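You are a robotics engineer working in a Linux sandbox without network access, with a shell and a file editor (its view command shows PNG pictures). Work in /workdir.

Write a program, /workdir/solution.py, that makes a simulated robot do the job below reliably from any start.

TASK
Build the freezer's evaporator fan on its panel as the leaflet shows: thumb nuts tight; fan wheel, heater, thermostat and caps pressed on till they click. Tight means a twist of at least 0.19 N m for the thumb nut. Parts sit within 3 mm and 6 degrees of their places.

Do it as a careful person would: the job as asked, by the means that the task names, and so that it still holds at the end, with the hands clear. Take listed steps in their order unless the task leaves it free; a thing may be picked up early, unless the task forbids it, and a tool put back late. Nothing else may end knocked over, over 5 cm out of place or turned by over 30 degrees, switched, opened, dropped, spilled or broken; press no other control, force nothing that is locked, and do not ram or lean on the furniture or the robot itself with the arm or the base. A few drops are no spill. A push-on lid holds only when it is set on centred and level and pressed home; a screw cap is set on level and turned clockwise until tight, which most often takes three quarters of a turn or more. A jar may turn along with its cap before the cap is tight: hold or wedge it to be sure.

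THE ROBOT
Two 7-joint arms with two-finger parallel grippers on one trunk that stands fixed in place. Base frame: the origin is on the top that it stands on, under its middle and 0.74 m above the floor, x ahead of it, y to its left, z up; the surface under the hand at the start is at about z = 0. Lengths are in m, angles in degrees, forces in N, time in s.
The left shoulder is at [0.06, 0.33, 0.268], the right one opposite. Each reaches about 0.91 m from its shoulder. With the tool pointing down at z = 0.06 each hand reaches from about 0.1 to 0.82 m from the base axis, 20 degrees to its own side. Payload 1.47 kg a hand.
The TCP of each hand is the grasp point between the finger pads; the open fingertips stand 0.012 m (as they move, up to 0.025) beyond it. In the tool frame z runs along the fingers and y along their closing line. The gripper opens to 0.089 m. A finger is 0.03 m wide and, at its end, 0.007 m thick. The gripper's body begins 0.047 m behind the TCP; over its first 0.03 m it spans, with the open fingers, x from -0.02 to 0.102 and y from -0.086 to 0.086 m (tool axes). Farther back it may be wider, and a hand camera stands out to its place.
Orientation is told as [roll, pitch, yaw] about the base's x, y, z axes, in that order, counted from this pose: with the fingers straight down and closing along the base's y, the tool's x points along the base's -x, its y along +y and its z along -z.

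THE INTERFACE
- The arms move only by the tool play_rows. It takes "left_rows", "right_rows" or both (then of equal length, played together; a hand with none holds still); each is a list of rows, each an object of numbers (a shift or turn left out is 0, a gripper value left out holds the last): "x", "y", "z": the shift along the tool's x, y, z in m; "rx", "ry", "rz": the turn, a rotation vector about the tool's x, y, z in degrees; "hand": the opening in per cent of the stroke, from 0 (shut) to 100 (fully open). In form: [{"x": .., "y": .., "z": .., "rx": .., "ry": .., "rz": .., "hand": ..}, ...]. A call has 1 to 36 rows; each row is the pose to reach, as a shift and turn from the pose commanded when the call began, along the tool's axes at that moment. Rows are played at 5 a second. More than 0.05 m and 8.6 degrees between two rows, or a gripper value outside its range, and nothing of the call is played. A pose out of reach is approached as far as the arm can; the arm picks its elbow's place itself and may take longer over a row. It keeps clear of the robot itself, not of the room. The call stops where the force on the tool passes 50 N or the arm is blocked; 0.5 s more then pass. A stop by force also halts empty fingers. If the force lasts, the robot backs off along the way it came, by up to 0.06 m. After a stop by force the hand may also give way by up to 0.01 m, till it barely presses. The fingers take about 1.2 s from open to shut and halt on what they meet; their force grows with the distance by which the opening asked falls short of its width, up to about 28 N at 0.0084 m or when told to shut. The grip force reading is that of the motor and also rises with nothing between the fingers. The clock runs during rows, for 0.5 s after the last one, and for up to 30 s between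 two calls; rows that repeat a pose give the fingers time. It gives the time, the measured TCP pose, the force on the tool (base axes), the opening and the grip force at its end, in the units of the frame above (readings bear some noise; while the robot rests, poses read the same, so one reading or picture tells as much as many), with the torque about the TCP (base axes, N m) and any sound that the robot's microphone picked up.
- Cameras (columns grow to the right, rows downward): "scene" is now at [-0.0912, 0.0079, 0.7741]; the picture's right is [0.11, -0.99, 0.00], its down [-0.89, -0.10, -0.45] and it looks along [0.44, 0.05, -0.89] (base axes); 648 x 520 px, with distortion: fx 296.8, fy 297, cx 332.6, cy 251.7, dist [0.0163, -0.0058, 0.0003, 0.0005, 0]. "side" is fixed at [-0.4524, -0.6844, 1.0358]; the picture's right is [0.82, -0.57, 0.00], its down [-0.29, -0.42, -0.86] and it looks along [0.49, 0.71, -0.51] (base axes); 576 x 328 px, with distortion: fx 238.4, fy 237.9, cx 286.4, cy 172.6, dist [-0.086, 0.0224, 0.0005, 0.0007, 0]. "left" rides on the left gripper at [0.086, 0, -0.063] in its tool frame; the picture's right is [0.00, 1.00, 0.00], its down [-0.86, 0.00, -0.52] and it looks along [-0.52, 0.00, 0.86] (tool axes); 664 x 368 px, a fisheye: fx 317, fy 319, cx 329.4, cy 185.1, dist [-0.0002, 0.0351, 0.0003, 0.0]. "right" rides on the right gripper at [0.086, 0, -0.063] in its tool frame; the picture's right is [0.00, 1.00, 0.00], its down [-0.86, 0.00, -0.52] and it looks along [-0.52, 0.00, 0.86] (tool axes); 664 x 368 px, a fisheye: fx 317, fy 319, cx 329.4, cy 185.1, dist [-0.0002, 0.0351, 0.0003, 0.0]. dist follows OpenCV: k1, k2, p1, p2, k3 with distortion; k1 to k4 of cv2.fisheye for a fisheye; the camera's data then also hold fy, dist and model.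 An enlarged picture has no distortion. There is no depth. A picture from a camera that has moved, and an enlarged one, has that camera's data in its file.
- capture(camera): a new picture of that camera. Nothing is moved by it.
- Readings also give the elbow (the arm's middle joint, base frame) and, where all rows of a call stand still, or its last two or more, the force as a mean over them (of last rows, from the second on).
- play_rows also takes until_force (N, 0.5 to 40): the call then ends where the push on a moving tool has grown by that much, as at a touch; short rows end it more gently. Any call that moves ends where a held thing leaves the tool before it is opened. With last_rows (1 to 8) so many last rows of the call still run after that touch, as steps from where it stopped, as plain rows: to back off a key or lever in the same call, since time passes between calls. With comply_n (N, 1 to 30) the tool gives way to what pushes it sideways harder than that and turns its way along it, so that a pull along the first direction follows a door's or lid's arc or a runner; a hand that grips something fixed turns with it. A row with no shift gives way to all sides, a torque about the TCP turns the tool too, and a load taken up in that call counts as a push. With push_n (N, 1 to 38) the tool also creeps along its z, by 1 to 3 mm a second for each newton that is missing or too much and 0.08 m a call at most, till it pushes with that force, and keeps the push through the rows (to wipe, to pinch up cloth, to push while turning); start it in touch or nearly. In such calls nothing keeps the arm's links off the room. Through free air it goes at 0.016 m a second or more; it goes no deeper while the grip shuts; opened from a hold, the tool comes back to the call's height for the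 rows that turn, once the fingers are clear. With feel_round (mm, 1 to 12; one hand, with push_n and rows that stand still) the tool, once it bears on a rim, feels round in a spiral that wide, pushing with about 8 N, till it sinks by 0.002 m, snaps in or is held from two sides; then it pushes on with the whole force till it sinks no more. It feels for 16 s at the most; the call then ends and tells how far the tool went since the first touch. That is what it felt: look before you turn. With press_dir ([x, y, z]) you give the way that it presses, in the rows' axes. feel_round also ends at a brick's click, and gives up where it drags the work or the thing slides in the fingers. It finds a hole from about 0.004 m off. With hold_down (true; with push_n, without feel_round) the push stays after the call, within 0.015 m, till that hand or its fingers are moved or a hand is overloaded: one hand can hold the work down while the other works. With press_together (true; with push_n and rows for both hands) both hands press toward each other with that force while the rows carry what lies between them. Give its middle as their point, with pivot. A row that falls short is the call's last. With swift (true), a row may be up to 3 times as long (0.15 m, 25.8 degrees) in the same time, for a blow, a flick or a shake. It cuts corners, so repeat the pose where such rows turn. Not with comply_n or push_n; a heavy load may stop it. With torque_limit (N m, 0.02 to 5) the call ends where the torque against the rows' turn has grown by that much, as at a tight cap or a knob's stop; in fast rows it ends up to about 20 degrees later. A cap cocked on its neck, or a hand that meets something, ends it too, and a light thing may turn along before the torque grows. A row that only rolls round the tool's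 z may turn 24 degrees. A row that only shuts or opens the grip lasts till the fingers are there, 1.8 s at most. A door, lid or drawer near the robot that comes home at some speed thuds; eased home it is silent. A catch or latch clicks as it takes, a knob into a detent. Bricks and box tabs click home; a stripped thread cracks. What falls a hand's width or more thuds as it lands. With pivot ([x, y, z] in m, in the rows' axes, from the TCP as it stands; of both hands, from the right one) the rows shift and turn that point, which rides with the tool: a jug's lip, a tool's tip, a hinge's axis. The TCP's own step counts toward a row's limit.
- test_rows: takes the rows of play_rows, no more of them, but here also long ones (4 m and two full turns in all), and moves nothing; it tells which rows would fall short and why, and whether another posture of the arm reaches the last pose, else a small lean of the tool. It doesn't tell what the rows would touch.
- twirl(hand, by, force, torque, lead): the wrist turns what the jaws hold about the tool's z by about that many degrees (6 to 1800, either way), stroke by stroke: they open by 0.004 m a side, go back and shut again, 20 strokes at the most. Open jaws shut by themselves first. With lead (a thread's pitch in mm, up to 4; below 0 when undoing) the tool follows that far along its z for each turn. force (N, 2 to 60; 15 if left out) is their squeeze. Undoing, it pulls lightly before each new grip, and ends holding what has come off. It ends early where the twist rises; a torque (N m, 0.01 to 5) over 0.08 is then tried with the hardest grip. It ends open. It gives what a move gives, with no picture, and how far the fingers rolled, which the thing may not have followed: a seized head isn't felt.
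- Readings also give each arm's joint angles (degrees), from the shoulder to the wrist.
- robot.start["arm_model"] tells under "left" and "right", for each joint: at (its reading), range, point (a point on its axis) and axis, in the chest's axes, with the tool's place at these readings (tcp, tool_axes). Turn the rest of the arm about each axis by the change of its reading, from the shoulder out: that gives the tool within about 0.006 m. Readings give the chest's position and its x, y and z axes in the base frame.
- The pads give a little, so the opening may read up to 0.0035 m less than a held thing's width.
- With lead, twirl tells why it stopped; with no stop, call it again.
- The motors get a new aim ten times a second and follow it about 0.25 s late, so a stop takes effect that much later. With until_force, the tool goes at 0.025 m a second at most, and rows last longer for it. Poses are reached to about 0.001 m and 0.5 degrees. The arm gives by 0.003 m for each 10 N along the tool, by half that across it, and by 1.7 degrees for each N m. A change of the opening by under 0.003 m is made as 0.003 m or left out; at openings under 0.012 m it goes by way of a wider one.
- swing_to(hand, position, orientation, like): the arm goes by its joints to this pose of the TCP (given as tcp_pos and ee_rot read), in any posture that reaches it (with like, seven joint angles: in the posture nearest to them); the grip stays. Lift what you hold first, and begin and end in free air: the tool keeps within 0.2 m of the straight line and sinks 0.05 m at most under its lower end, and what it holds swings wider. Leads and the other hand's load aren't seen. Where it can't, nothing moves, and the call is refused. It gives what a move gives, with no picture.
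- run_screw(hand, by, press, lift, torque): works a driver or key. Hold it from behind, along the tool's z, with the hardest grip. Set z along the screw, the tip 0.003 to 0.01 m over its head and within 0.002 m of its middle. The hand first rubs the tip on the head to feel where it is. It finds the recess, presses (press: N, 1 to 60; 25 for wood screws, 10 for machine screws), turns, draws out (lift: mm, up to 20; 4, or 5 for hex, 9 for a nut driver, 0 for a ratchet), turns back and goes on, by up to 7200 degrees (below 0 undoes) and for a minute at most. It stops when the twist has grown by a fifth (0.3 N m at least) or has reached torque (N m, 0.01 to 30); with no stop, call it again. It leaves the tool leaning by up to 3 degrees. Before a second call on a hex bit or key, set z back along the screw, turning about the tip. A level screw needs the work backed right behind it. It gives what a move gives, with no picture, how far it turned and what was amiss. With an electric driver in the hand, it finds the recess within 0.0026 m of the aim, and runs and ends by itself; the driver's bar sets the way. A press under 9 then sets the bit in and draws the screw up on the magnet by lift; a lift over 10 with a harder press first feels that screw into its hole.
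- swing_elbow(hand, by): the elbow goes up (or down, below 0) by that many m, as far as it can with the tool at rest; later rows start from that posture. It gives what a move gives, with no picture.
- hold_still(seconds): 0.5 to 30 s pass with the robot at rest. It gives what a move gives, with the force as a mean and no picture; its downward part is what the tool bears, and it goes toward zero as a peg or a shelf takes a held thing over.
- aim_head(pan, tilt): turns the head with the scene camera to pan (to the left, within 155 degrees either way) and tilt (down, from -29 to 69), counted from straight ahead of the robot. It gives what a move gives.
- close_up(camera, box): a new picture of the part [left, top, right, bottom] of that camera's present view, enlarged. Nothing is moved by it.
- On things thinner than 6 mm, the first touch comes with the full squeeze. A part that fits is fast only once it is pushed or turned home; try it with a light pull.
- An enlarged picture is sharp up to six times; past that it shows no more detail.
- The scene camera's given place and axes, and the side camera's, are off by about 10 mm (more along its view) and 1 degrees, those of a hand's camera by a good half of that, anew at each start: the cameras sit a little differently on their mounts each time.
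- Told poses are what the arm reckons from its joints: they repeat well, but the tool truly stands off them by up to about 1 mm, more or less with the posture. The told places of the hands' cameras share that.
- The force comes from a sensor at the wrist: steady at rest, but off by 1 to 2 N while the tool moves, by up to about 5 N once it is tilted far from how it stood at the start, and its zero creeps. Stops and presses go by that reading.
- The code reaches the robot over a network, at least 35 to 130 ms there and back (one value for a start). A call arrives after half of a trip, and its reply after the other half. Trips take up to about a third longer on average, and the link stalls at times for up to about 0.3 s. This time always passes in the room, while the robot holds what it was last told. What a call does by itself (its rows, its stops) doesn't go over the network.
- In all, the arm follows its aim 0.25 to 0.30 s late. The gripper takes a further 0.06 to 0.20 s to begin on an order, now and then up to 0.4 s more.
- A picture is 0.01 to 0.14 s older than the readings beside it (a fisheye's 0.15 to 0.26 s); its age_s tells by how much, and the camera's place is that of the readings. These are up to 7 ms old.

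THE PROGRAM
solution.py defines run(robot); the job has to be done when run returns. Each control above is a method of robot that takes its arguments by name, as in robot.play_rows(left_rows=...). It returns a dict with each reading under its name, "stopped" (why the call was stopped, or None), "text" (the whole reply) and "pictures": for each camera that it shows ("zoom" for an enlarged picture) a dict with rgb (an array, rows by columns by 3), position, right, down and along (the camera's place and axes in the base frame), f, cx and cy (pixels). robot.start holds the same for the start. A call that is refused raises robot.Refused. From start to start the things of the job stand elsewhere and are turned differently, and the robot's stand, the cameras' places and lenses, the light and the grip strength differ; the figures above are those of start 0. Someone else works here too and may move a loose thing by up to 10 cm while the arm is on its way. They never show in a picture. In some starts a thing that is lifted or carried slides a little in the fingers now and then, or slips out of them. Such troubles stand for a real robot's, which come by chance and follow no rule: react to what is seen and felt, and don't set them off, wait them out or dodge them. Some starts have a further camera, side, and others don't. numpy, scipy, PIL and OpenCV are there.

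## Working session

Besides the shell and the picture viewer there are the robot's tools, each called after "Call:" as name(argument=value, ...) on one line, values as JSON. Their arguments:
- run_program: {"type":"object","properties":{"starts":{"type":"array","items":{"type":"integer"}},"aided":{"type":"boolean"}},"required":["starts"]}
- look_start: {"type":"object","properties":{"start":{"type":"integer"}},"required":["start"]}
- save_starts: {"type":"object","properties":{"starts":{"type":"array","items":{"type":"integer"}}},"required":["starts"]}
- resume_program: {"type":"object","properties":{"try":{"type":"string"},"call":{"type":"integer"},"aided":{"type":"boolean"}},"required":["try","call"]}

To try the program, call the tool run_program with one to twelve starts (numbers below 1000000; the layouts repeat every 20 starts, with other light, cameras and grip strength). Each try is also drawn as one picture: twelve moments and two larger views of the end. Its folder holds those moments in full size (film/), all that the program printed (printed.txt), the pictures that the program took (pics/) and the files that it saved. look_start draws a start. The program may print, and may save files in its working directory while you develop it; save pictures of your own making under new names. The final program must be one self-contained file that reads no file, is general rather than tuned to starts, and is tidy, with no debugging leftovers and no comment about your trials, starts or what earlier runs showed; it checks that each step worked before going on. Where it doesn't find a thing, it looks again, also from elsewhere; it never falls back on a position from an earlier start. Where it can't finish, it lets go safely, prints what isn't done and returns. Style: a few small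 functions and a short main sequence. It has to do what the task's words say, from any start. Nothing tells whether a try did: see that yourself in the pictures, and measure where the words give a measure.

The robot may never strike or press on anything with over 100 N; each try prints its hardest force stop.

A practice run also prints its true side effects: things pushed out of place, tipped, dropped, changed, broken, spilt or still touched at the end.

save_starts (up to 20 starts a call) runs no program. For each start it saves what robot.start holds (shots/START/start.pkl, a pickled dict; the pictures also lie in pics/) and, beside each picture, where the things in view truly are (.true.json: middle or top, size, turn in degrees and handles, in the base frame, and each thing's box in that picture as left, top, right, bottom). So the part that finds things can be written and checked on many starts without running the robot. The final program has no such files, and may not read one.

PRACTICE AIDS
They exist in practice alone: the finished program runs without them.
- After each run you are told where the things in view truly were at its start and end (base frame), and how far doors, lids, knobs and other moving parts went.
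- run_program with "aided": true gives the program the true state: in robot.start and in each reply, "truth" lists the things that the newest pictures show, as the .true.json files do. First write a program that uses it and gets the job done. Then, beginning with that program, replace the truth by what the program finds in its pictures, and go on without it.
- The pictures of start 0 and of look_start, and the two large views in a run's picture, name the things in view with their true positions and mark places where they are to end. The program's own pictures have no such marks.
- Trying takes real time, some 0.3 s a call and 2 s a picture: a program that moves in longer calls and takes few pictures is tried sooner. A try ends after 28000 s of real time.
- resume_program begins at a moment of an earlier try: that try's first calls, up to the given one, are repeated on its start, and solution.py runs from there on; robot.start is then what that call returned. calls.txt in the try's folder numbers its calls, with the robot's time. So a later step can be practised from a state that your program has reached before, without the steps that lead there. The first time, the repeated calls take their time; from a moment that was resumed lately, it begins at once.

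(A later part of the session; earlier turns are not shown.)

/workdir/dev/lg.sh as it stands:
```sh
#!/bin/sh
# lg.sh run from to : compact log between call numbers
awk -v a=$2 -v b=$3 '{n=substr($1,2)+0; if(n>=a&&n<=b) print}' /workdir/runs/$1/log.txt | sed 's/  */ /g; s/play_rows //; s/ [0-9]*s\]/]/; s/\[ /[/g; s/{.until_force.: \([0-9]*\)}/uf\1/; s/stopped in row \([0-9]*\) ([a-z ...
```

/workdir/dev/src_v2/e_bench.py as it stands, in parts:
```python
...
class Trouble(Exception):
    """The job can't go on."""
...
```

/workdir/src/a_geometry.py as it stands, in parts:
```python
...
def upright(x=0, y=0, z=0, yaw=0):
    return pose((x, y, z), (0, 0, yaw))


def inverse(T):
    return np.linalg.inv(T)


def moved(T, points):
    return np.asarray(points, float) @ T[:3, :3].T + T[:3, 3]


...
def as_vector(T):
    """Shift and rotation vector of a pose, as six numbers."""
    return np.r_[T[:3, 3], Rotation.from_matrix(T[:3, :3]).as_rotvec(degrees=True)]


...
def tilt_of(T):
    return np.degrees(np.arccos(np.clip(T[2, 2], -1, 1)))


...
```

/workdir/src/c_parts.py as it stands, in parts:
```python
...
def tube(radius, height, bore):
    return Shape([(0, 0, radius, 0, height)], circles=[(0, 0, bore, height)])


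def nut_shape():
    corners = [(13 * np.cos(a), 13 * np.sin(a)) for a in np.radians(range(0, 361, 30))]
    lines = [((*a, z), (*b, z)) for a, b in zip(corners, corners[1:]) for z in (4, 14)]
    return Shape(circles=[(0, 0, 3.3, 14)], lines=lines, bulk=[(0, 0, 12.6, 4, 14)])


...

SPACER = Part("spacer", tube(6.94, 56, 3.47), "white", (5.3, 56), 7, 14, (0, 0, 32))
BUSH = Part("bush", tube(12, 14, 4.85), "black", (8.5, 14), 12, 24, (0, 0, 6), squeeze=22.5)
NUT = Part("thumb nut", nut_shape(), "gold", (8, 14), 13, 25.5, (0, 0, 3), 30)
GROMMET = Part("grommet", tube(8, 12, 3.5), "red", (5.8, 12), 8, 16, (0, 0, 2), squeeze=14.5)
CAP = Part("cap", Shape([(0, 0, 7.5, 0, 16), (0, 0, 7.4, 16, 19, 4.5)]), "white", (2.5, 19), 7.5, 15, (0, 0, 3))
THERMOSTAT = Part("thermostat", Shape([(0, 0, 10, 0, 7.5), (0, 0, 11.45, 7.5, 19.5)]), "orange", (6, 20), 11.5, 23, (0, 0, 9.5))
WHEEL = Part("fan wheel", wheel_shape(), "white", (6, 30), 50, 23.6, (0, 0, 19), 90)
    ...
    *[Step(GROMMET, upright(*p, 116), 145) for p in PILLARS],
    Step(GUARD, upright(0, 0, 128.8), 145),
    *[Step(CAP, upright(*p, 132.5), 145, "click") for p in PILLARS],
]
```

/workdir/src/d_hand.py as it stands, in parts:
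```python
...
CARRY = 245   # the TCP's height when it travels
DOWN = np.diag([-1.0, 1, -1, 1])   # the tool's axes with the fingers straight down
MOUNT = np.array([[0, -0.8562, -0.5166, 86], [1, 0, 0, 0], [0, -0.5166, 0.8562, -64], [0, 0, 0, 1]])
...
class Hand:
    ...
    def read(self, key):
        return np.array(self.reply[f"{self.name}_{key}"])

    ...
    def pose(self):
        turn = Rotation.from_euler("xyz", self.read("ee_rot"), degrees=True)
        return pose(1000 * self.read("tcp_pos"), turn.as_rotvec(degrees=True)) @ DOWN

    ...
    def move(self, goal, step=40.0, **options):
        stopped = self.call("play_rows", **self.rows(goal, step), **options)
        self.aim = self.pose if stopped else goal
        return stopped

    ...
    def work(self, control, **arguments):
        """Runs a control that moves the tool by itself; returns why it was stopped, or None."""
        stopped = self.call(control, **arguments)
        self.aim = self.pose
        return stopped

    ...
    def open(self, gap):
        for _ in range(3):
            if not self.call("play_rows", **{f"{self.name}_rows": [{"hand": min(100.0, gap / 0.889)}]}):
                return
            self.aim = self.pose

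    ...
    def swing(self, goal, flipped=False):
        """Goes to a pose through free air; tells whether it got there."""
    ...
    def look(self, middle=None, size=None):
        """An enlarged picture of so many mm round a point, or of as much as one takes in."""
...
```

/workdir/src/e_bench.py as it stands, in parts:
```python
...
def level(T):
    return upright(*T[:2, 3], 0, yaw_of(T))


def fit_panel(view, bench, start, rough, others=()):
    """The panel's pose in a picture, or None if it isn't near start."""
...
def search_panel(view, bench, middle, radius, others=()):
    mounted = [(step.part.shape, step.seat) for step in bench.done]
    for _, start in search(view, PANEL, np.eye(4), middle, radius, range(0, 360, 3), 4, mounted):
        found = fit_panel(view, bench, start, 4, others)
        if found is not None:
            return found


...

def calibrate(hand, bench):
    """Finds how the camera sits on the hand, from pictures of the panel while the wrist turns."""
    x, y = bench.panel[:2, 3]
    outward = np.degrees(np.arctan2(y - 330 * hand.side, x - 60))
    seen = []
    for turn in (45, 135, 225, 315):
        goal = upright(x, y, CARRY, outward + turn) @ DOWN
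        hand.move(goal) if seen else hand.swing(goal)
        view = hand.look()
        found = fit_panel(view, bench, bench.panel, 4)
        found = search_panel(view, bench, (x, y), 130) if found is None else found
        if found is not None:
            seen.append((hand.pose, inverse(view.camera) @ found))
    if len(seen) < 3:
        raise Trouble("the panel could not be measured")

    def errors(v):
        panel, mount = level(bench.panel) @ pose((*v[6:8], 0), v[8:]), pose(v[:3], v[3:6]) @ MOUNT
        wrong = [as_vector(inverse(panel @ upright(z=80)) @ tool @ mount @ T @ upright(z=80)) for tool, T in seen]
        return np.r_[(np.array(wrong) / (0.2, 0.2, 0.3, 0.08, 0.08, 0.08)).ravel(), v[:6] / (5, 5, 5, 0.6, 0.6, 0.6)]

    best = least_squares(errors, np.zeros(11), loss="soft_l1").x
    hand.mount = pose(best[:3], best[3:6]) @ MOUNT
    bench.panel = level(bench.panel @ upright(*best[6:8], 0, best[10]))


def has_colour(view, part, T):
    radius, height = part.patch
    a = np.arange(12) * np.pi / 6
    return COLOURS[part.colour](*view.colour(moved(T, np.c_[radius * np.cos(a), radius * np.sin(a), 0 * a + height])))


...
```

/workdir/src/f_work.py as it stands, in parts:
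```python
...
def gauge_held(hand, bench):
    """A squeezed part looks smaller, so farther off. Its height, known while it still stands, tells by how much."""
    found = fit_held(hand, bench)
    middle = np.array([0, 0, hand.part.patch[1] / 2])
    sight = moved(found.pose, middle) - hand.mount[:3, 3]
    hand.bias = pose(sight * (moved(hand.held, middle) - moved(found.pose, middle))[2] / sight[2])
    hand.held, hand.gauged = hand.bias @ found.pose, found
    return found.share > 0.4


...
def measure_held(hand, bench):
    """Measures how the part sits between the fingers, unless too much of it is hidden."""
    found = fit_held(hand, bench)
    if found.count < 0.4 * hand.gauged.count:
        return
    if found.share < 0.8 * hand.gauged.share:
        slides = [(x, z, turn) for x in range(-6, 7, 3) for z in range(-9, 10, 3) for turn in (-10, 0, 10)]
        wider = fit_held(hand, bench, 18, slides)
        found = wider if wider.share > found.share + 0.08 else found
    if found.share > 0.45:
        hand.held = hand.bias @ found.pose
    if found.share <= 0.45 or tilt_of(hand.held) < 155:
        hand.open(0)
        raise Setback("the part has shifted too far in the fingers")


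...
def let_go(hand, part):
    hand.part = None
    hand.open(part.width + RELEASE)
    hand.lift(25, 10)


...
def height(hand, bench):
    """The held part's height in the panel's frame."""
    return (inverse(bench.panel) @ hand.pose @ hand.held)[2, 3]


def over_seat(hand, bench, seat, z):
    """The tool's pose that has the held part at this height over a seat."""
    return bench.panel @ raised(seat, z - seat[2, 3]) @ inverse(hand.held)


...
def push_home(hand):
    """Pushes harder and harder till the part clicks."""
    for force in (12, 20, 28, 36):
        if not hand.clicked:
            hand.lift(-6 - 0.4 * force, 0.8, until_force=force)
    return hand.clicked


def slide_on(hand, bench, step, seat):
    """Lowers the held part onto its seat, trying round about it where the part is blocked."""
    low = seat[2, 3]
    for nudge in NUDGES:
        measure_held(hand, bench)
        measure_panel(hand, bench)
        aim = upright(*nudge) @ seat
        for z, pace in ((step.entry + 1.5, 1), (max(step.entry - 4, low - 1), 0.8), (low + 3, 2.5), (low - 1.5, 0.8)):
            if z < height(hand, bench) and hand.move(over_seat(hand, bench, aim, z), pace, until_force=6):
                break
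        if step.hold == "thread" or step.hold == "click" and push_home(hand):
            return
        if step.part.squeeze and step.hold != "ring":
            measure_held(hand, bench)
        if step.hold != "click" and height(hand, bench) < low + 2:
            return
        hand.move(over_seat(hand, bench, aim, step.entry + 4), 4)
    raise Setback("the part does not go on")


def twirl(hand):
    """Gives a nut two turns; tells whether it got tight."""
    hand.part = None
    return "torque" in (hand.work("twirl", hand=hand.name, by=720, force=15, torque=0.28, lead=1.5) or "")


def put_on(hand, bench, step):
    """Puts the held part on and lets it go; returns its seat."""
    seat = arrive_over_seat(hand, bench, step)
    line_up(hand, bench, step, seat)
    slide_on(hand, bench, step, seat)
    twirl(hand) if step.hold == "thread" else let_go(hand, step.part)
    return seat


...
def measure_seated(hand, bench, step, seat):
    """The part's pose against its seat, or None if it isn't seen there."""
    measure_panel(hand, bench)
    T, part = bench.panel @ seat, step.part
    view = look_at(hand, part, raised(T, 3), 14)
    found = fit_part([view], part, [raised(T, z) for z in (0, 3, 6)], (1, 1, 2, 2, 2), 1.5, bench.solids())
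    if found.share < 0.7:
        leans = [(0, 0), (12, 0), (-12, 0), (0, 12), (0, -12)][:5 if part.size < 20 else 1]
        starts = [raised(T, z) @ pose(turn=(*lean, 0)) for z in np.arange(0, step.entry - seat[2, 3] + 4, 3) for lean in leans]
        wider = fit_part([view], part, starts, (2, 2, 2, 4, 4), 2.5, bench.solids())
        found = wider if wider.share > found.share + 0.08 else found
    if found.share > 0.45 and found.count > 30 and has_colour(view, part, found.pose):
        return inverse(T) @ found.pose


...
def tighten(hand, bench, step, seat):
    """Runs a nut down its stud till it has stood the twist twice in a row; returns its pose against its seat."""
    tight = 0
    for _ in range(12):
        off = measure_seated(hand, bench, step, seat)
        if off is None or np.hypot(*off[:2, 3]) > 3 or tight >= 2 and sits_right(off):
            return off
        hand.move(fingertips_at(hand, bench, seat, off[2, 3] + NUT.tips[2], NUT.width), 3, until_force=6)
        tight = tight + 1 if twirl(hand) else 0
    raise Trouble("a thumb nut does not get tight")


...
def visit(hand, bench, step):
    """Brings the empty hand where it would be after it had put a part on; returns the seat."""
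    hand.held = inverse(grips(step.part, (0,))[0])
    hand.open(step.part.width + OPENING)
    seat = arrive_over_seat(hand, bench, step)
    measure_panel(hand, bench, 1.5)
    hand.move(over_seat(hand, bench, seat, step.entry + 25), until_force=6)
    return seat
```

```bash
cd /workdir; dev/lg.sh 027_start1 672 692 140 | grep -v "fit P"; echo;  dev/lg.sh 027_start1 738 756 170; echo; dev/lg.sh 027_start1 212 222 140| grep -v "fit P"
```

```text
[673] [333.8 -336.3 244.8] [0.0, 0.2, -150.2] F [0.2, 0.0, -0.2] gap 26.9 
[674] [332.8 -335.7 69.9] [0.0, 0.2, -150.2] F [-0.2, 0.1, 0.1] gap 26.9 
[675] fit grommet 0.99/287 [333.59 -336.44 3.87 -0.02 -0.02 0. ] d [0.23 -0.47 0.95 -0.01 -0.02 -0. ]
[676] uf6 [333.4 -336.4 31.1] [0.0, 0.2, -150.2] F [-0.3, -0.5, -0.4] gap 26.9 
[677] [333.3 -336.4 31. ] [0.0, 0.2, -150.2] F [-0.3, -0.3, -0.4] gap 14.8 
[678] fit grommet 0.93/214 [333.64 -336.15 4.11 0.02 -0.08 -0. ] d [0.05 0.28 0.25 0.03 -0.06 -0. ]
[679] uf9 [333.4 -336.3 51.4] [0.0, 0.2, -150.2] F [-0.2, -0.5, -0.2] gap 14.8 
[680] [333.5 -336.3 244.7] [0.0, 0.3, -150.2] F [-0.3, 0.0, -0.3] gap 14.8 
[681] swing_to [261.6 119.3 245.1] [-0.1, 0.0, -107.3] F [-0.1, -0.3, -0.4] gap 14.8 [57 4 9 110 -1 67 -6]
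[683] fit grommet 0.07/215 [261.78 119.39 217.39 -0.32 0.32 42.9 ] d [0.27 -0.01 -0.57 -0.31 0.07 0. ]
[684] fit grommet 0.33/175 [263.7 126.06 212.99 9.2 -7.12 42.73] d [2.19 6.66 -4.98 11. -3.29 -0.03]
[685] [261.5 119.3 245.1] [-0.1, 0.0, -107.3] F [0.1, -0.2, -0.4] gap 0.0 
[685] PRINT grommet: the part slipped out of the fingers
[687] [260.3 119. 245.2] [-0.1, 0.0, -107.3] F [-0.2, -0.3, -0.1] gap 26.9 
[688] swing_to [260.3 120.1 245.3] [-0.1, -0.1, -106.8] F [0.3, -0.2, -0.2] gap 26.9 [57 4 9 110 -1 67 -7]
[691] uf6 [259.8 119.5 197.3] [-0.1, 0.0, -106.8] F [-0.2, -0.1, 0.1] gap 26.9 

[738] [425.4 -240. 245. ] [0.0, 0.0, -165.4] F [0.0, -0.5, -0.6] gap 41.3 
[739] [426.7 -240.9 76.2] [0.0, 0.0, -165.3] F [-0.5, -0.4, 0.1] gap 41.3 
[740] fit guard 0.70/975 [426.55 -240.22 4.81 -0.08 0.04 -0.28] d [-0.34 0.73 0.57 -0.08 0.06 -0.12]
[741] uf6 [426.9 -239.7 37.1] [0.0, 0.0, -165.3] F [0.2, -0.5, 0.1] gap 41.3 
[742] [426.8 -239.8 37.3] [0.0, 0.0, -165.3] F [0.2, -0.7, 0.2] gap 30.8 
[744] fit guard 0.73/1107 [426.43 -239.83 4.55 -0.16 -0.05 -0.19] d [-0.11 0.39 -0.26 -0.09 -0.09 0.09]
[745] uf9 [426.9 -239.8 56.4] [0.0, 0.0, -165.3] F [-0.2, -0.8, -1.4] gap 30.8 
[746] [426.5 -239.3 242.8] [0.0, 0.2, -165.4] F [-0.2, -0.3, 0.2] gap 0.0 heard: thud r6 the held thing the tool
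[746] PRINT guard: the part slipped out of the fingers
[747] NEW guard 0.80/650 [430.1 -239.4 5.7] [95. 100. 107.] 109.0
[748] swing_to [430.2 -239.5 244.6] [0.0, 0.0, -179.3] F [-0.3, -0.5, -0.3] gap 0.0 [13 -18 0 132 0 66 13]
[751] [430.2 -239.5 244.9] [0.0, -0.1, -179.3] F [-0.3, -0.2, -0.1] gap 41.3 
[752] [430.4 -240. 77.1] [0.0, -0.1, -179.3] F [-0.1, -0.4, 0.1] gap 41.3 
[753] fit guard 0.70/936 [429.36 -239.12 5.23 0.05 0.15 0.84] d [-0.62 0.71 -0.2 -0.02 0.08 -0.06]
[754] uf6 [429.7 -239.3 37.6] [0.0, -0.1, -179.3] F [-0.2, -0.2, -0.3] gap 41.3 
[755] [429.7 -239.3 37.7] [0.0, -0.1, -179.3] F [-0.4, -0.4, -0.1] gap 30.8 

[212] [209.9 41.9 76.1] [-0.4, -0.1, 37.9] F [0.4, -0.3, 0.2] gap 23.8 
[213] fit bush 0.91/332 [210.48 42.28 45.14 -0.25 -0.06 172.9 ] d [0.24 0.13 -0.25 -0.07 -0.14 0. ]
[215] uf6 [210.3 42.1 52.7] [-0.3, -0.1, 38.4] F [0.4, -0.2, 0.1] gap 23.8 
[216] fit bush 0.89/332 [210.81 42.5 21.77 -0.08 -0.22 173.4 ] d [0.1 0.08 -0.14 0.03 0.04 0. ]
[217] [210.2 42.1 52.7] [-0.4, -0.1, 38.4] F [0.4, -0.2, 0.0] gap 20.7 
[218] fit bush 0.46/336 [211.98 43.92 20.12 -0.62 -1.38 173.4 ] d [1.37 1.56 -1.82 0.82 -0.33 0.01]
[218] HARD [1.6 -0.14 -1.86 0.44 0.77 0. ] d [2.04 -0.39 -1.82]
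[219] fit bush 0.43/344 [211.79 43.77 20.31 -0.72 -1.02 173.4 ] d [1.18 1.42 -1.63 0.58 -0.39 0.01]
[220] [210.2 42.1 52.7] [-0.4, -0.1, 38.4] F [0.3, -0.2, 0.1] gap 20.7 
[220] HEIGHT bush 9.78
[220] PRINT bush: the part has shifted too far in the fingers
[221] [210.5 42. 244.8] [-0.3, 0.0, 38.3] F [0.3, -0.4, -0.1] gap 20.7 
[222] swing_to [375.3 387.8 244.8] [-0.2, 0.0, -179.8] F [0.4, -0.3, -0.1] gap 20.7 [-10 -30 0 142 0 68 -10]
```

```bash
cd /workdir; python3 - <<'EOF'
def sub(f,a,b,n=1):
    s=open(f).read(); assert s.count(a)>=1,(f,a); open(f,'w').write(s.replace(a,b) if n==0 else s.replace(a,b,n))
f='src/c_parts.py'
sub(f,'tube(6.94, 56, 3.47)','tube(7, 56, 3.5)')
sub(f,'squeeze=22.5','squeeze=21.4'); sub(f,'squeeze=14.5','squeeze=13.6')
sub(f,'(13 * np.cos(a), 13 * np.sin(a))','(12.93 * np.cos(a), 12.93 * np.sin(a))')
sub(f,'(0, 0, 10, 0, 7.5), (0, 0, 11.45, 7.5, 19.5)','(0, 0, 9.95, 0, 7.5), (0, 0, 11.4, 7.5, 19.5)')
sub(f,'upright(0, 0, 128.8)','upright(0, 0, 129.3)'); sub(f,'upright(*p, 132.5)','upright(*p, 133.1)')
f='src/e_bench.py'
s=open(f).read(); a=s.index('def calibrate'); b=s.index('def has_colour')
s=s[:a]+'''def solve_mount(seen, panel):
    """The camera's mount and the panel's pose that best explain pairs of a tool pose and the panel's pose to the camera."""
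    def solution(v):
        return pose(v[:3], v[3:6]) @ MOUNT, level(panel) @ pose((*v[6:8], 0), v[8:])

    def errors(v):
        mount, place = solution(v)
        wrong = [as_vector(inverse(place @ upright(z=80)) @ tool @ mount @ T @ upright(z=80)) for tool, T in seen]
        return np.r_[(np.array(wrong) / (0.2, 0.2, 0.3, 0.08, 0.08, 0.08)).ravel(), v[:6] / (5, 5, 5, 0.6, 0.6, 0.6)]

    return solution(least_squares(errors, np.zeros(11), loss="soft_l1").x)


def calibrate(hand, bench):
    """Finds how the camera sits on the hand, from pictures of the panel while the wrist turns."""
    x, y = bench.panel[:2, 3]
    outward, shots = np.degrees(np.arctan2(y - 330 * hand.side, x - 60)), []
    for turn in (45, 135, 225, 315):
        goal = upright(x, y, CARRY, outward + turn) @ DOWN
        hand.move(goal) if shots else hand.swing(goal)
        shots.append((hand.pose, hand.look()))
    for _ in range(4):
        seen = []
        for tool, view in shots:
            view.camera = tool @ hand.mount
            found = fit_panel(view, bench, bench.panel, 4)
            found = search_panel(view, bench, (x, y), 130) if found is None else found
            if found is not None:
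                seen.append((tool, inverse(view.camera) @ found))
        if len(seen) < 2:
            raise Trouble("the panel could not be measured")
        hand.mount, bench.panel = solve_mount(seen, bench.panel)


'''+s[b:]
open(f,'w').write(s)
sub('src/d_hand.py','self.aim = self.pose if stopped else goal','self.aim = self.pose if stopped or "push_n" in options else goal')
f='src/f_work.py'
sub(f,'''    """A squeezed part looks smaller, so farther off. Its height, known while it still stands, tells by how much."""''','''    """Squeezed rubber looks smaller, so farther off. Its height, known while it still stands, tells by how much."""''')
sub(f,'''    hand.bias = pose(sight * (moved(hand.held, middle) - moved(found.pose, middle))[2] / sight[2])''','''    hand.bias = pose(sight * (moved(hand.held, middle) - moved(found.pose, middle))[2] / sight[2] * bool(hand.part.squeeze))''')
sub(f,'''    if found.share > 0.45:
        hand.held = hand.bias @ found.pose
    if found.share <= 0.45 or tilt_of(hand.held) < 155:''','''    recognised = found.share > 0.55 * hand.gauged.share
    if recognised:
        hand.held = hand.bias @ found.pose
    if not recognised or tilt_of(hand.held) < 155:''')
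sub(f,'''        if step.hold == "thread" or step.hold == "click" and push_home(hand):
            return
''','''        if step.hold == "click" and push_home(hand):
            return
        if step.hold == "thread" and wriggle(hand, bench, low + 7):
            return
''')
sub(f,'''if step.hold != "click" and height''','''if step.hold in ("nothing", "ring") and height''')
sub(f,'''def slide_on(''','''def wriggle(hand, bench, low):
    """Turns a nut to and fro under a light push till it has sunk over the stud's tip."""
    for turn in (-25, 25, -25, 25):
        if height(hand, bench) > low:
            hand.move(hand.pose @ hand.held @ upright(yaw=turn) @ inverse(hand.held), push_n=8)
    return height(hand, bench) < low


def slide_on(''')
sub(f,'''def twirl(hand):
    """Gives a nut two turns; tells whether it got tight."""
    hand.part = None
    return "torque" in (hand.work("twirl", hand=hand.name, by=720, force=15, torque=0.28, lead=1.5) or "")


''','')
sub(f,'''    twirl(hand) if step.hold == "thread" else let_go(hand, step.part)''','''    let_go(hand, step.part)''')
sub(f,'''        tight = tight + 1 if twirl(hand) else 0''','''        stopped = hand.work("twirl", hand=hand.name, by=720, force=15, torque=0.28, lead=1.5)
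        tight = tight + 1 if "torque" in (stopped or "") else 0''')
sub(f,'''    if found.share > 0.45 and found.count > 30 and has_colour(view, part, found.pose):''','''    if found.share > 0.5 and found.count > 70:''')
sub(f,'''    hand.move(over_seat(hand, bench, seat, step.entry + 25), until_force=6)
''','''    hand.move(over_seat(hand, bench, seat, max(step.entry, step.shaft) + 25))
    hand.move(over_seat(hand, bench, seat, seat[2, 3] + 25), 5, until_force=5)
''')
EOF
grep -h -B1 "SEATED" runs/027_start[0147]/log.txt | grep " fit " | sed 's/.*fit //; s/ \[.*//' | awk '{n=split($NF,a,"/"); k=$1 $2; if(NF==2)k=$1; if(!(k in mn)||a[1]<mn[k])mn[k]=a[1]; if(!(k in mc)||a[2]+0<mc[k])mc[k]=a[2]+0; s[k]+=a[1]; c[k]++} END{for(k in c)printf "%s mean %.2f min %.2f mincount %d; ",k,s[k]/c[k],mn[k],mc[k]}'; sh dev/mk.sh dev/e9.py
```

```text
heater mean 0.75 min 0.73 mincount 245; fanwheel mean 0.74 min 0.72 mincount 441; guard mean 0.76 min 0.73 mincount 868; PANEL_DETAILS mean 0.77 min 0.73 mincount 786; spacer mean 0.95 min 0.90 mincount 165; cap mean 0.90 min 0.76 mincount 342; thermostat mean 0.92 min 0.89 mincount 267; motor mean 0.72 min 0.70 mincount 605; bush mean 0.92 min 0.82 mincount 239; strap mean 0.93 min 0.89 mincount 246; thumbnut mean 0.90 min 0.24 mincount 34; grommet mean 0.91 min 0.49 mincount 111; 
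```

Call:
run_program(starts=[2,6,7,8,9,10,11,12])

```text
start 2: the program ran to its end; ended at 1390 s after 701 calls; force stops 0; side effects: none; picture: runs/028_start2/film.png
truly, at the start (base frame, m): fan panel middle [0.232, 0.028, 0.073], turned -170.0 degrees; motor bush middle [0.363, 0.401, 0.011], turned -101.0 degrees; motor bush middle [0.352, 0.344, 0.011], turned -101.0 degrees; fan motor middle [0.37, 0.255, 0.053], turned -101.0 degrees; long spacer middle [0.423, 0.392, 0.032], turned -101.0 degrees; long spacer middle [0.412, 0.338, 0.032], turned -101.0 degrees; motor strap middle [0.233, 0.306, 0.009], turned -101.0 degrees; fan guard middle [0.426, -0.24, 0.012], turned -90.0 degrees; red grommet middle [0.294, -0.334, 0.01], turned -153.0 degrees; red grommet middle [0.319, -0.397, 0.01], turned -119.0 degrees; red grommet middle [0.374, -0.338, 0.01], turned -23.0 degrees; red grommet middle [0.279, -0.389, 0.01], turned -7.0 degrees; thumb nut middle [0.306, 0.409, 0.011], turned -101.0 degrees; thumb nut middle [0.251, 0.42, 0.011], turned -101.0 degrees; evaporator fan wheel middle [0.27, -0.214, 0.019], turned -90.0 degrees; push cap middle [0.293, 0.325, 0.014], turned -101.0 degrees
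truly, at the end (base frame, m): fan panel middle [0.232, 0.028, 0.073], turned -170.0 degrees; motor bush middle [0.287, 0.039, 0.061], turned -127.0 degrees; motor bush middle [0.286, 0.038, 0.019], turned -111.0 degrees; fan motor middle [0.289, 0.025, 0.063], turned -170.0 degrees; long spacer middle [0.332, 0.046, 0.04], turned 179.0 degrees; long spacer middle [0.241, 0.029, 0.04], turned -171.0 degrees; motor strap middle [0.286, 0.038, 0.073], turned -170.0 degrees; fan guard middle [0.426, -0.24, 0.012], turned -90.0 degrees; red grommet middle [0.294, -0.334, 0.01], turned -153.0 degrees; red grommet middle [0.319, -0.397, 0.01], turned -119.0 degrees; red grommet middle [0.374, -0.338, 0.01], turned -23.0 degrees; red grommet middle [0.279, -0.389, 0.01], turned -7.0 degrees; thumb nut middle [0.241, 0.03, 0.084], turned 76.0 degrees; thumb nut middle [0.331, 0.046, 0.084], turned 105.0 degrees; evaporator fan wheel middle [0.287, 0.039, 0.108], turned -79.0 degrees; push cap middle [0.292, 0.326, 0.014], turned -101.0 degrees
[394] thermostat: the part has shifted too far in the fingers
[435] thermostat: the part has shifted too far in the fingers
[476] thermostat: the part has shifted too far in the fingers
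[517] thermostat: the part has shifted too far in the fingers
[558] thermostat: the part has shifted too far in the fingers
[599] thermostat: the part has shifted too far in the fingers
[640] thermostat: the part has shifted too far in the fingers
[681] thermostat: the part has shifted too far in the fingers
[695] Stopped: the thermostat could not be put on. Not put on: thermostat, heater, grommet, grommet, grommet, grommet, guard, cap, cap, cap, cap

start 6: the program ran to its end; ended at 1302 s after 721 calls; force stops 0; side effects: none; picture: runs/028_start6/film.png
truly, at the start (base frame, m): fan panel middle [0.326, 0.041, 0.073], turned 153.0 degrees; motor bush middle [0.384, 0.438, 0.011], turned -98.0 degrees; motor bush middle [0.376, 0.38, 0.011], turned -98.0 degrees; fan motor middle [0.397, 0.291, 0.053], turned -98.0 degrees; long spacer middle [0.444, 0.431, 0.032], turned -98.0 degrees; long spacer middle [0.436, 0.376, 0.032], turned -98.0 degrees; motor strap middle [0.258, 0.337, 0.009], turned -98.0 degrees; fan guard middle [0.424, -0.224, 0.012], turned -90.0 degrees; red grommet middle [0.347, -0.321, 0.01], turned 125.0 degrees; red grommet middle [0.314, -0.359, 0.01], turned -103.0 degrees; red grommet middle [0.326, -0.272, 0.01], turned -76.0 degrees; red grommet middle [0.398, -0.326, 0.01], turned 19.0 degrees; thumb nut middle [0.326, 0.443, 0.011], turned -98.0 degrees; thumb nut middle [0.271, 0.451, 0.011], turned -98.0 degrees; evaporator fan wheel middle [0.268, -0.197, 0.019], turned -90.0 degrees; push cap middle [0.317, 0.359, 0.014], turned -98.0 degrees
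truly, at the end (base frame, m): fan panel middle [0.326, 0.041, 0.073], turned 153.0 degrees; motor bush middle [0.376, 0.016, 0.061], turned -165.0 degrees; motor bush middle [0.376, 0.016, 0.019], turned 164.0 degrees; fan motor middle [0.37, 0.004, 0.063], turned 153.0 degrees; long spacer middle [0.335, 0.037, 0.04], turned 144.0 degrees; long spacer middle [0.416, -0.006, 0.04], turned -127.0 degrees; motor strap middle [0.376, 0.015, 0.073], turned 153.0 degrees; fan guard middle [0.375, 0.016, 0.136], turned -117.0 degrees; red grommet middle [0.289, -0.011, 0.122], turned -160.0 degrees; red grommet middle [0.403, -0.071, 0.122], turned -1.0 degrees; thumb nut middle [0.334, 0.037, 0.084], turned -149.0 degrees; thumb nut middle [0.416, -0.006, 0.084], turned -165.0 degrees; evaporator fan wheel middle [0.376, 0.016, 0.108], turned -117.0 degrees; push cap middle [0.348, 0.102, 0.142], turned -115.0 degrees; push cap middle [0.289, -0.012, 0.142], turned 143.0 degrees; push cap middle [0.403, -0.071, 0.142], turned -87.0 degrees
[279] thumb nut: the fingers did not get to the part
[720] The fan is built.

start 7: the program ran to its end; ended at 1130 s after 525 calls; force stops 0; side effects: none; picture: runs/028_start7/film.png
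truly, at the start (base frame, m): fan panel middle [0.337, 0.034, 0.073], turned -169.0 degrees; motor bush middle [0.322, 0.446, 0.011], turned -83.0 degrees; motor bush middle [0.329, 0.388, 0.011], turned -83.0 degrees; fan motor middle [0.373, 0.308, 0.053], turned -83.0 degrees; long spacer middle [0.381, 0.455, 0.032], turned -83.0 degrees; long spacer middle [0.388, 0.4, 0.032], turned -83.0 degrees; motor strap middle [0.227, 0.315, 0.009], turned -83.0 degrees; fan guard middle [0.426, -0.24, 0.012], turned -90.0 degrees; red grommet middle [0.402, -0.336, 0.01], turned -91.0 degrees; red grommet middle [0.407, -0.139, 0.006], turned 95.0 degrees; red grommet middle [0.278, -0.397, 0.01], turned 128.0 degrees; red grommet middle [0.261, -0.305, 0.01], turned 8.0 degrees; thumb nut middle [0.265, 0.436, 0.011], turned -83.0 degrees; thumb nut middle [0.209, 0.429, 0.011], turned -83.0 degrees; evaporator fan wheel middle [0.27, -0.214, 0.019], turned -90.0 degrees; push cap middle [0.278, 0.352, 0.014], turned -83.0 degrees
truly, at the end (base frame, m): fan panel middle [0.338, 0.034, 0.073], turned -169.0 degrees; motor bush middle [0.392, 0.046, 0.061], turned -112.0 degrees; motor bush middle [0.392, 0.045, 0.019], turned -152.0 degrees; fan motor middle [0.395, 0.032, 0.063], turned -169.0 degrees; long spacer middle [0.346, 0.036, 0.04], turned -162.0 degrees; long spacer middle [0.437, 0.053, 0.04], turned 127.0 degrees; motor strap middle [0.392, 0.044, 0.073], turned -169.0 degrees; fan guard middle [0.43, -0.244, 0.012], turned -91.0 degrees; red grommet middle [0.405, -0.339, 0.01], turned -91.0 degrees; red grommet middle [0.407, -0.138, 0.006], turned 95.0 degrees; red grommet middle [0.319, -0.309, 0.01], turned 114.0 degrees; red grommet middle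 [0.264, -0.307, 0.01], turned 8.0 degrees; thumb nut middle [0.346, 0.036, 0.084], turned 31.0 degrees; thumb nut middle [0.437, 0.054, 0.084], turned 100.0 degrees; evaporator fan wheel middle [0.392, 0.046, 0.108], turned -78.0 degrees; push cap middle [0.277, 0.352, 0.014], turned -83.0 degrees
[453] grommet: the fingers did not get to the part
[468] grommet: the fingers did not get to the part
[477] grommet: the fingers did not get to the part
[486] grommet: the fingers did not get to the part
[495] grommet: the fingers did not get to the part
[504] grommet: the fingers did not get to the part
[513] grommet: the fingers did not get to the part
[522] grommet: the fingers did not get to the part
[524] Stopped: the grommet could not be put on. Not put on: grommet, grommet, grommet, grommet, guard, cap, cap, cap, cap

start 8: the program ran to its end; ended at 687 s after 315 calls; force stops 0; side effects: none; picture: runs/028_start8/film.png
truly, at the start (base frame, m): fan panel middle [0.368, 0.026, 0.073], turned -95.0 degrees; motor bush middle [0.388, 0.453, 0.011], turned -99.0 degrees; motor bush middle [0.379, 0.395, 0.011], turned -99.0 degrees; fan motor middle [0.4, 0.306, 0.053], turned -99.0 degrees; long spacer middle [0.447, 0.446, 0.032], turned -99.0 degrees; long spacer middle [0.439, 0.391, 0.032], turned -99.0 degrees; motor strap middle [0.261, 0.352, 0.009], turned -99.0 degrees; fan guard middle [0.426, -0.24, 0.012], turned -90.0 degrees; red grommet middle [0.286, -0.291, 0.01], turned -95.0 degrees; red grommet middle [0.283, -0.393, 0.01], turned -123.0 degrees; red grommet middle [0.248, -0.305, 0.01], turned -117.0 degrees; red grommet middle [0.271, -0.341, 0.01], turned -90.0 degrees; thumb nut middle [0.33, 0.458, 0.011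], turned -99.0 degrees; thumb nut middle [0.274, 0.467, 0.011], turned -99.0 degrees; evaporator fan wheel middle [0.27, -0.214, 0.019], turned -90.0 degrees; push cap middle [0.32, 0.374, 0.014], turned -99.0 degrees
truly, at the end (base frame, m): fan panel middle [0.368, 0.026, 0.073], turned -95.0 degrees; motor bush middle [0.373, 0.081, 0.061], turned -53.0 degrees; motor bush middle [0.373, 0.082, 0.019], turned -84.0 degrees; fan motor middle [0.388, 0.08, 0.063], turned -95.0 degrees; long spacer middle [0.369, 0.035, 0.04], turned -103.0 degrees; long spacer middle [0.378, 0.127, 0.04], turned -164.0 degrees; motor strap middle [0.374, 0.081, 0.073], turned 85.0 degrees; fan guard middle [0.426, -0.24, 0.012], turned -90.0 degrees; red grommet middle [0.286, -0.291, 0.01], turned -95.0 degrees; red grommet middle [0.283, -0.393, 0.01], turned -123.0 degrees; red grommet middle [0.248, -0.305, 0.01], turned -117.0 degrees; red grommet middle [0.271, -0.341, 0.01], turned -90.0 degrees; thumb nut middle [0.378, 0.127, 0.084], turned -148.0 degrees; thumb nut middle [0.274, 0.467, 0.011], turned -99.0 degrees; evaporator fan wheel middle [0.27, -0.214, 0.019], turned -90.0 degrees; push cap middle [0.32, 0.374, 0.014], turned -99.0 degrees
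[271] thumb nut: things no longer lie as they did
[277] thumb nut: things no longer lie as they did
[283] thumb nut: things no longer lie as they did
[289] thumb nut: things no longer lie as they did
[295] thumb nut: things no longer lie as they did
[301] thumb nut: things no longer lie as they did
[307] thumb nut: things no longer lie as they did
[313] thumb nut: things no longer lie as they did
[314] Stopped: the thumb nut could not be put on. Not put on: thumb nut, fan wheel, thermostat, heater, grommet, grommet, grommet, grommet, guard, cap, cap, cap, cap

start 9: the program ran to its end; ended at 1457 s after 812 calls; force stops 0; side effects: none; picture: runs/028_start9/film.png
truly, at the start (base frame, m): fan panel middle [0.222, 0.06, 0.073], turned 169.0 degrees; motor bush middle [0.31, 0.442, 0.011], turned -84.0 degrees; motor bush middle [0.316, 0.385, 0.011], turned -84.0 degrees; fan motor middle [0.359, 0.304, 0.053], turned -84.0 degrees; long spacer middle [0.37, 0.451, 0.032], turned -84.0 degrees; long spacer middle [0.375, 0.396, 0.032], turned -84.0 degrees; motor strap middle [0.213, 0.314, 0.009], turned -84.0 degrees; fan guard middle [0.376, -0.24, 0.012], turned -90.0 degrees; red grommet middle [0.19, -0.302, 0.01], turned -2.0 degrees; red grommet middle [0.278, -0.323, 0.01], turned -4.0 degrees; red grommet middle [0.238, -0.296, 0.01], turned -113.0 degrees; red grommet middle [0.35, -0.34, 0.01], turned 17.0 degrees; thumb nut middle [0.253, 0.433, 0.011], turned -84.0 degrees; thumb nut middle [0.197, 0.428, 0.011], turned -84.0 degrees; evaporator fan wheel middle [0.22, -0.214, 0.019], turned -90.0 degrees; push cap middle [0.265, 0.349, 0.014], turned -84.0 degrees
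truly, at the end (base frame, m): fan panel middle [0.222, 0.06, 0.073], turned 169.0 degrees; motor bush middle [0.276, 0.05, 0.061], turned -137.0 degrees; motor bush middle [0.276, 0.05, 0.019], turned -137.0 degrees; fan motor middle [0.273, 0.036, 0.063], turned 168.0 degrees; long spacer middle [0.231, 0.059, 0.04], turned 174.0 degrees; long spacer middle [0.322, 0.04, 0.04], turned 175.0 degrees; motor strap middle [0.277, 0.049, 0.073], turned 169.0 degrees; fan guard middle [0.275, 0.05, 0.136], turned -101.0 degrees; red grommet middle [0.326, -0.026, 0.122], turned -166.0 degrees; red grommet middle [0.201, -0.001, 0.122], turned -76.0 degrees; red grommet middle [0.226, 0.125, 0.122], turned 176.0 degrees; red grommet middle [0.352, 0.1, 0.122], turned 61.0 degrees; thumb nut middle [0.321, 0.04, 0.084], turned 25.0 degrees; thumb nut middle [0.231, 0.059, 0.084], turned -130.0 degrees; evaporator fan wheel middle [0.276, 0.05, 0.108], turned 78.0 degrees; push cap middle [0.201, 0.0, 0.142], turned 4.0 degrees
[189] strap: the fingers did not get to the part
[811] The fan is built.

start 10: the program ran to its end; ended at 1307 s after 743 calls; force stops 0; side effects: none; picture: runs/028_start10/film.png
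truly, at the start (base frame, m): fan panel middle [0.335, 0.023, 0.073], turned -86.0 degrees; motor bush middle [0.367, 0.425, 0.011], turned -83.0 degrees; motor bush middle [0.374, 0.368, 0.011], turned -83.0 degrees; fan motor middle [0.419, 0.288, 0.053], turned -83.0 degrees; long spacer middle [0.426, 0.435, 0.032], turned -83.0 degrees; long spacer middle [0.433, 0.38, 0.032], turned -83.0 degrees; motor strap middle [0.273, 0.295, 0.009], turned -83.0 degrees; fan guard middle [0.426, -0.24, 0.012], turned -90.0 degrees; red grommet middle [0.305, -0.384, 0.01], turned -23.0 degrees; red grommet middle [0.408, -0.342, 0.01], turned 29.0 degrees; red grommet middle [0.234, -0.321, 0.01], turned -93.0 degrees; red grommet middle [0.356, -0.341, 0.01], turned -142.0 degrees; thumb nut middle [0.31, 0.415, 0.011], turned -83.0 degrees; thumb nut middle [0.254, 0.408, 0.011], turned -83.0 degrees; evaporator fan wheel middle [0.27, -0.214, 0.019], turned -90.0 degrees; push cap middle [0.323, 0.331, 0.014], turned -83.0 degrees
truly, at the end (base frame, m): fan panel middle [0.335, 0.023, 0.073], turned -86.0 degrees; motor bush middle [0.331, 0.078, 0.061], turned -160.0 degrees; motor bush middle [0.331, 0.078, 0.019], turned -148.0 degrees; fan motor middle [0.345, 0.079, 0.063], turned -86.0 degrees; long spacer middle [0.334, 0.031, 0.04], turned -78.0 degrees; long spacer middle [0.327, 0.123, 0.04], turned -88.0 degrees; motor strap middle [0.331, 0.077, 0.073], turned 94.0 degrees; fan guard middle [0.331, 0.077, 0.136], turned 4.0 degrees; red grommet middle [0.272, 0.009, 0.122], turned 167.0 degrees; red grommet middle [0.399, 0.019, 0.122], turned 152.0 degrees; thumb nut middle [0.327, 0.123, 0.084], turned -51.0 degrees; thumb nut middle [0.334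, 0.032, 0.084], turned 91.0 degrees; evaporator fan wheel middle [0.331, 0.078, 0.108], turned -86.0 degrees; push cap middle [0.39, 0.146, 0.142], turned -168.0 degrees; push cap middle [0.272, 0.009, 0.142], turned -138.0 degrees; push cap middle [0.4, 0.018, 0.142], turned -108.0 degrees
[742] The fan is built.

start 11: the program ran to its end; ended at 1151 s after 532 calls; force stops 0; side effects: none; picture: runs/028_start11/film.png
truly, at the start (base frame, m): fan panel middle [0.24, 0.032, 0.073], turned -34.0 degrees; motor bush middle [0.318, 0.441, 0.011], turned -83.0 degrees; motor bush middle [0.325, 0.384, 0.011], turned -83.0 degrees; fan motor middle [0.369, 0.304, 0.053], turned -83.0 degrees; long spacer middle [0.377, 0.451, 0.032], turned -83.0 degrees; long spacer middle [0.384, 0.396, 0.032], turned -83.0 degrees; motor strap middle [0.223, 0.311, 0.009], turned -83.0 degrees; fan guard middle [0.426, -0.24, 0.012], turned -90.0 degrees; red grommet middle [0.311, -0.298, 0.01], turned -90.0 degrees; red grommet middle [0.422, -0.337, 0.01], turned 38.0 degrees; red grommet middle [0.259, -0.399, 0.01], turned -41.0 degrees; red grommet middle [0.251, -0.294, 0.01], turned 154.0 degrees; thumb nut middle [0.261, 0.432, 0.011], turned -83.0 degrees; thumb nut middle [0.205, 0.425, 0.011], turned -83.0 degrees; evaporator fan wheel middle [0.27, -0.214, 0.019], turned -90.0 degrees; push cap middle [0.274, 0.348, 0.014], turned -83.0 degrees
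truly, at the end (base frame, m): fan panel middle [0.24, 0.032, 0.073], turned -34.0 degrees; motor bush middle [0.195, 0.063, 0.061], turned -111.0 degrees; motor bush middle [0.195, 0.063, 0.019], turned 21.0 degrees; fan motor middle [0.203, 0.074, 0.063], turned -35.0 degrees; long spacer middle [0.233, 0.037, 0.04], turned -178.0 degrees; long spacer middle [0.157, 0.088, 0.04], turned 63.0 degrees; motor strap middle [0.195, 0.062, 0.073], turned -34.0 degrees; fan guard middle [0.428, -0.237, 0.012], turned -90.0 degrees; red grommet middle [0.313, -0.294, 0.01], turned -90.0 degrees; red grommet middle [0.105, 0.045, 0.122], turned -168.0 degrees; red grommet middle [0.26, -0.395, 0.01], turned -41.0 degrees; red grommet middle [0.253, -0.29, 0.01], turned 154.0 degrees; thumb nut middle [0.233, 0.037, 0.084], turned 67.0 degrees; thumb nut middle [0.157, 0.088, 0.084], turned -155.0 degrees; evaporator fan wheel middle [0.195, 0.063, 0.108], turned -34.0 degrees; push cap middle [0.273, 0.348, 0.014], turned -83.0 degrees
[269] thumb nut: the fingers did not get to the part
[461] grommet: the fingers did not get to the part
[470] grommet: the fingers did not get to the part
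[479] grommet: the fingers did not get to the part
[488] grommet: the fingers did not get to the part
[497] grommet: the fingers did not get to the part
[506] grommet: the fingers did not get to the part
[515] grommet: the fingers did not get to the part
[524] grommet: the fingers did not get to the part
[526] Stopped: the grommet could not be put on. Not put on: grommet, grommet, grommet, guard, cap, cap, cap, cap

start 12: the program ran to its end; ended at 1495 s after 857 calls; force stops 0; side effects: none; picture: runs/028_start12/film.png
truly, at the start (base frame, m): fan panel middle [0.295, 0.033, 0.073], turned -87.0 degrees; motor bush middle [0.367, 0.449, 0.011], turned -88.0 degrees; motor bush middle [0.369, 0.391, 0.011], turned -88.0 degrees; fan motor middle [0.405, 0.307, 0.053], turned -88.0 degrees; long spacer middle [0.427, 0.453, 0.032], turned -88.0 degrees; long spacer middle [0.428, 0.398, 0.032], turned -88.0 degrees; motor strap middle [0.26, 0.328, 0.009], turned -88.0 degrees; fan guard middle [0.426, -0.24, 0.012], turned -90.0 degrees; red grommet middle [0.298, -0.38, 0.01], turned -107.0 degrees; red grommet middle [0.346, -0.336, 0.01], turned 57.0 degrees; red grommet middle [0.248, -0.289, 0.01], turned -69.0 degrees; red grommet middle [0.252, -0.345, 0.01], turned -35.0 degrees; thumb nut middle [0.309, 0.445, 0.011], turned -88.0 degrees; thumb nut middle [0.253, 0.443, 0.011], turned -88.0 degrees; evaporator fan wheel middle [0.27, -0.214, 0.019], turned -90.0 degrees; push cap middle [0.314, 0.36, 0.014], turned -88.0 degrees
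truly, at the end (base frame, m): fan panel middle [0.295, 0.033, 0.073], turned -87.0 degrees; motor bush middle [0.292, 0.088, 0.061], turned -38.0 degrees; motor bush middle [0.292, 0.088, 0.019], turned 116.0 degrees; fan motor middle [0.307, 0.089, 0.063], turned -88.0 degrees; long spacer middle [0.295, 0.042, 0.04], turned -87.0 degrees; long spacer middle [0.29, 0.134, 0.04], turned -86.0 degrees; motor strap middle [0.292, 0.087, 0.073], turned 93.0 degrees; fan guard middle [0.293, 0.088, 0.136], turned 3.0 degrees; red grommet middle [0.226, 0.149, 0.122], turned 180.0 degrees; red grommet middle [0.231, 0.021, 0.122], turned -166.0 degrees; red grommet middle [0.36, 0.027, 0.122], turned 105.0 degrees; thumb nut middle [0.294, 0.042, 0.084], turned 126.0 degrees; thumb nut middle [0.29, 0.134, 0.084], turned -22.0 degrees; evaporator fan wheel middle [0.293, 0.088, 0.108], turned 3.0 degrees; push cap middle [0.359, 0.027, 0.142], turned -116.0 degrees; push cap middle [0.231, 0.021, 0.142], turned -146.0 degrees
[180] bush: the part does not go on
[856] The fan is built.
```

```bash
cd /workdir; ls; ls dev src runs | head -120; wc -l src/*
```

```text
dev
log.txt
pics
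runs
shots
solution.py
src
start0
viz
dev:
Ts.pkl
base.py
debug.py
e1.py
e2.py
e3.py
e4.py
e5.py
e6.py
e7.py
e8.py
e9.py
fitmotor.py
fitpanel.py
fitpanel2.py
fitparts.py
fitparts2.py
h0.py
kin.py
kin_.py
lg.sh
lib.py
mk.sh
mont.py
motor.pkl
reach.py
res.py
src_v1
src_v2
stats.py
sw.py
th.pkl
th2.pkl
th3.pkl
tri.py

runs:
002_start3
003_start3
004_start3
005_start3
006_start3
007_start1
008_start19
008_start3
008_start8
009_start3
010_start3
011_start3
012_start3
013_start3
014_start3
015_start3
016_start3
017_start3
018_start3
019_start3
020_start3
021_start3
022_start3
023_start3
024_start0
024_start1
024_start2
024_start4
026_start0
026_start1
026_start4
026_start5
027_start0
027_start1
027_start2
027_start4
027_start6
027_start7
028_start10
028_start11
028_start12
028_start2
028_start6
028_start7
028_start8
028_start9

src:
a_geometry.py
b_vision.py
c_parts.py
d_hand.py
e_bench.py
f_work.py
g_main.py
   72 src/a_geometry.py
  226 src/b_vision.py
  112 src/c_parts.py
  181 src/d_hand.py
  169 src/e_bench.py
  336 src/f_work.py
   92 src/g_main.py
 1188 total
```

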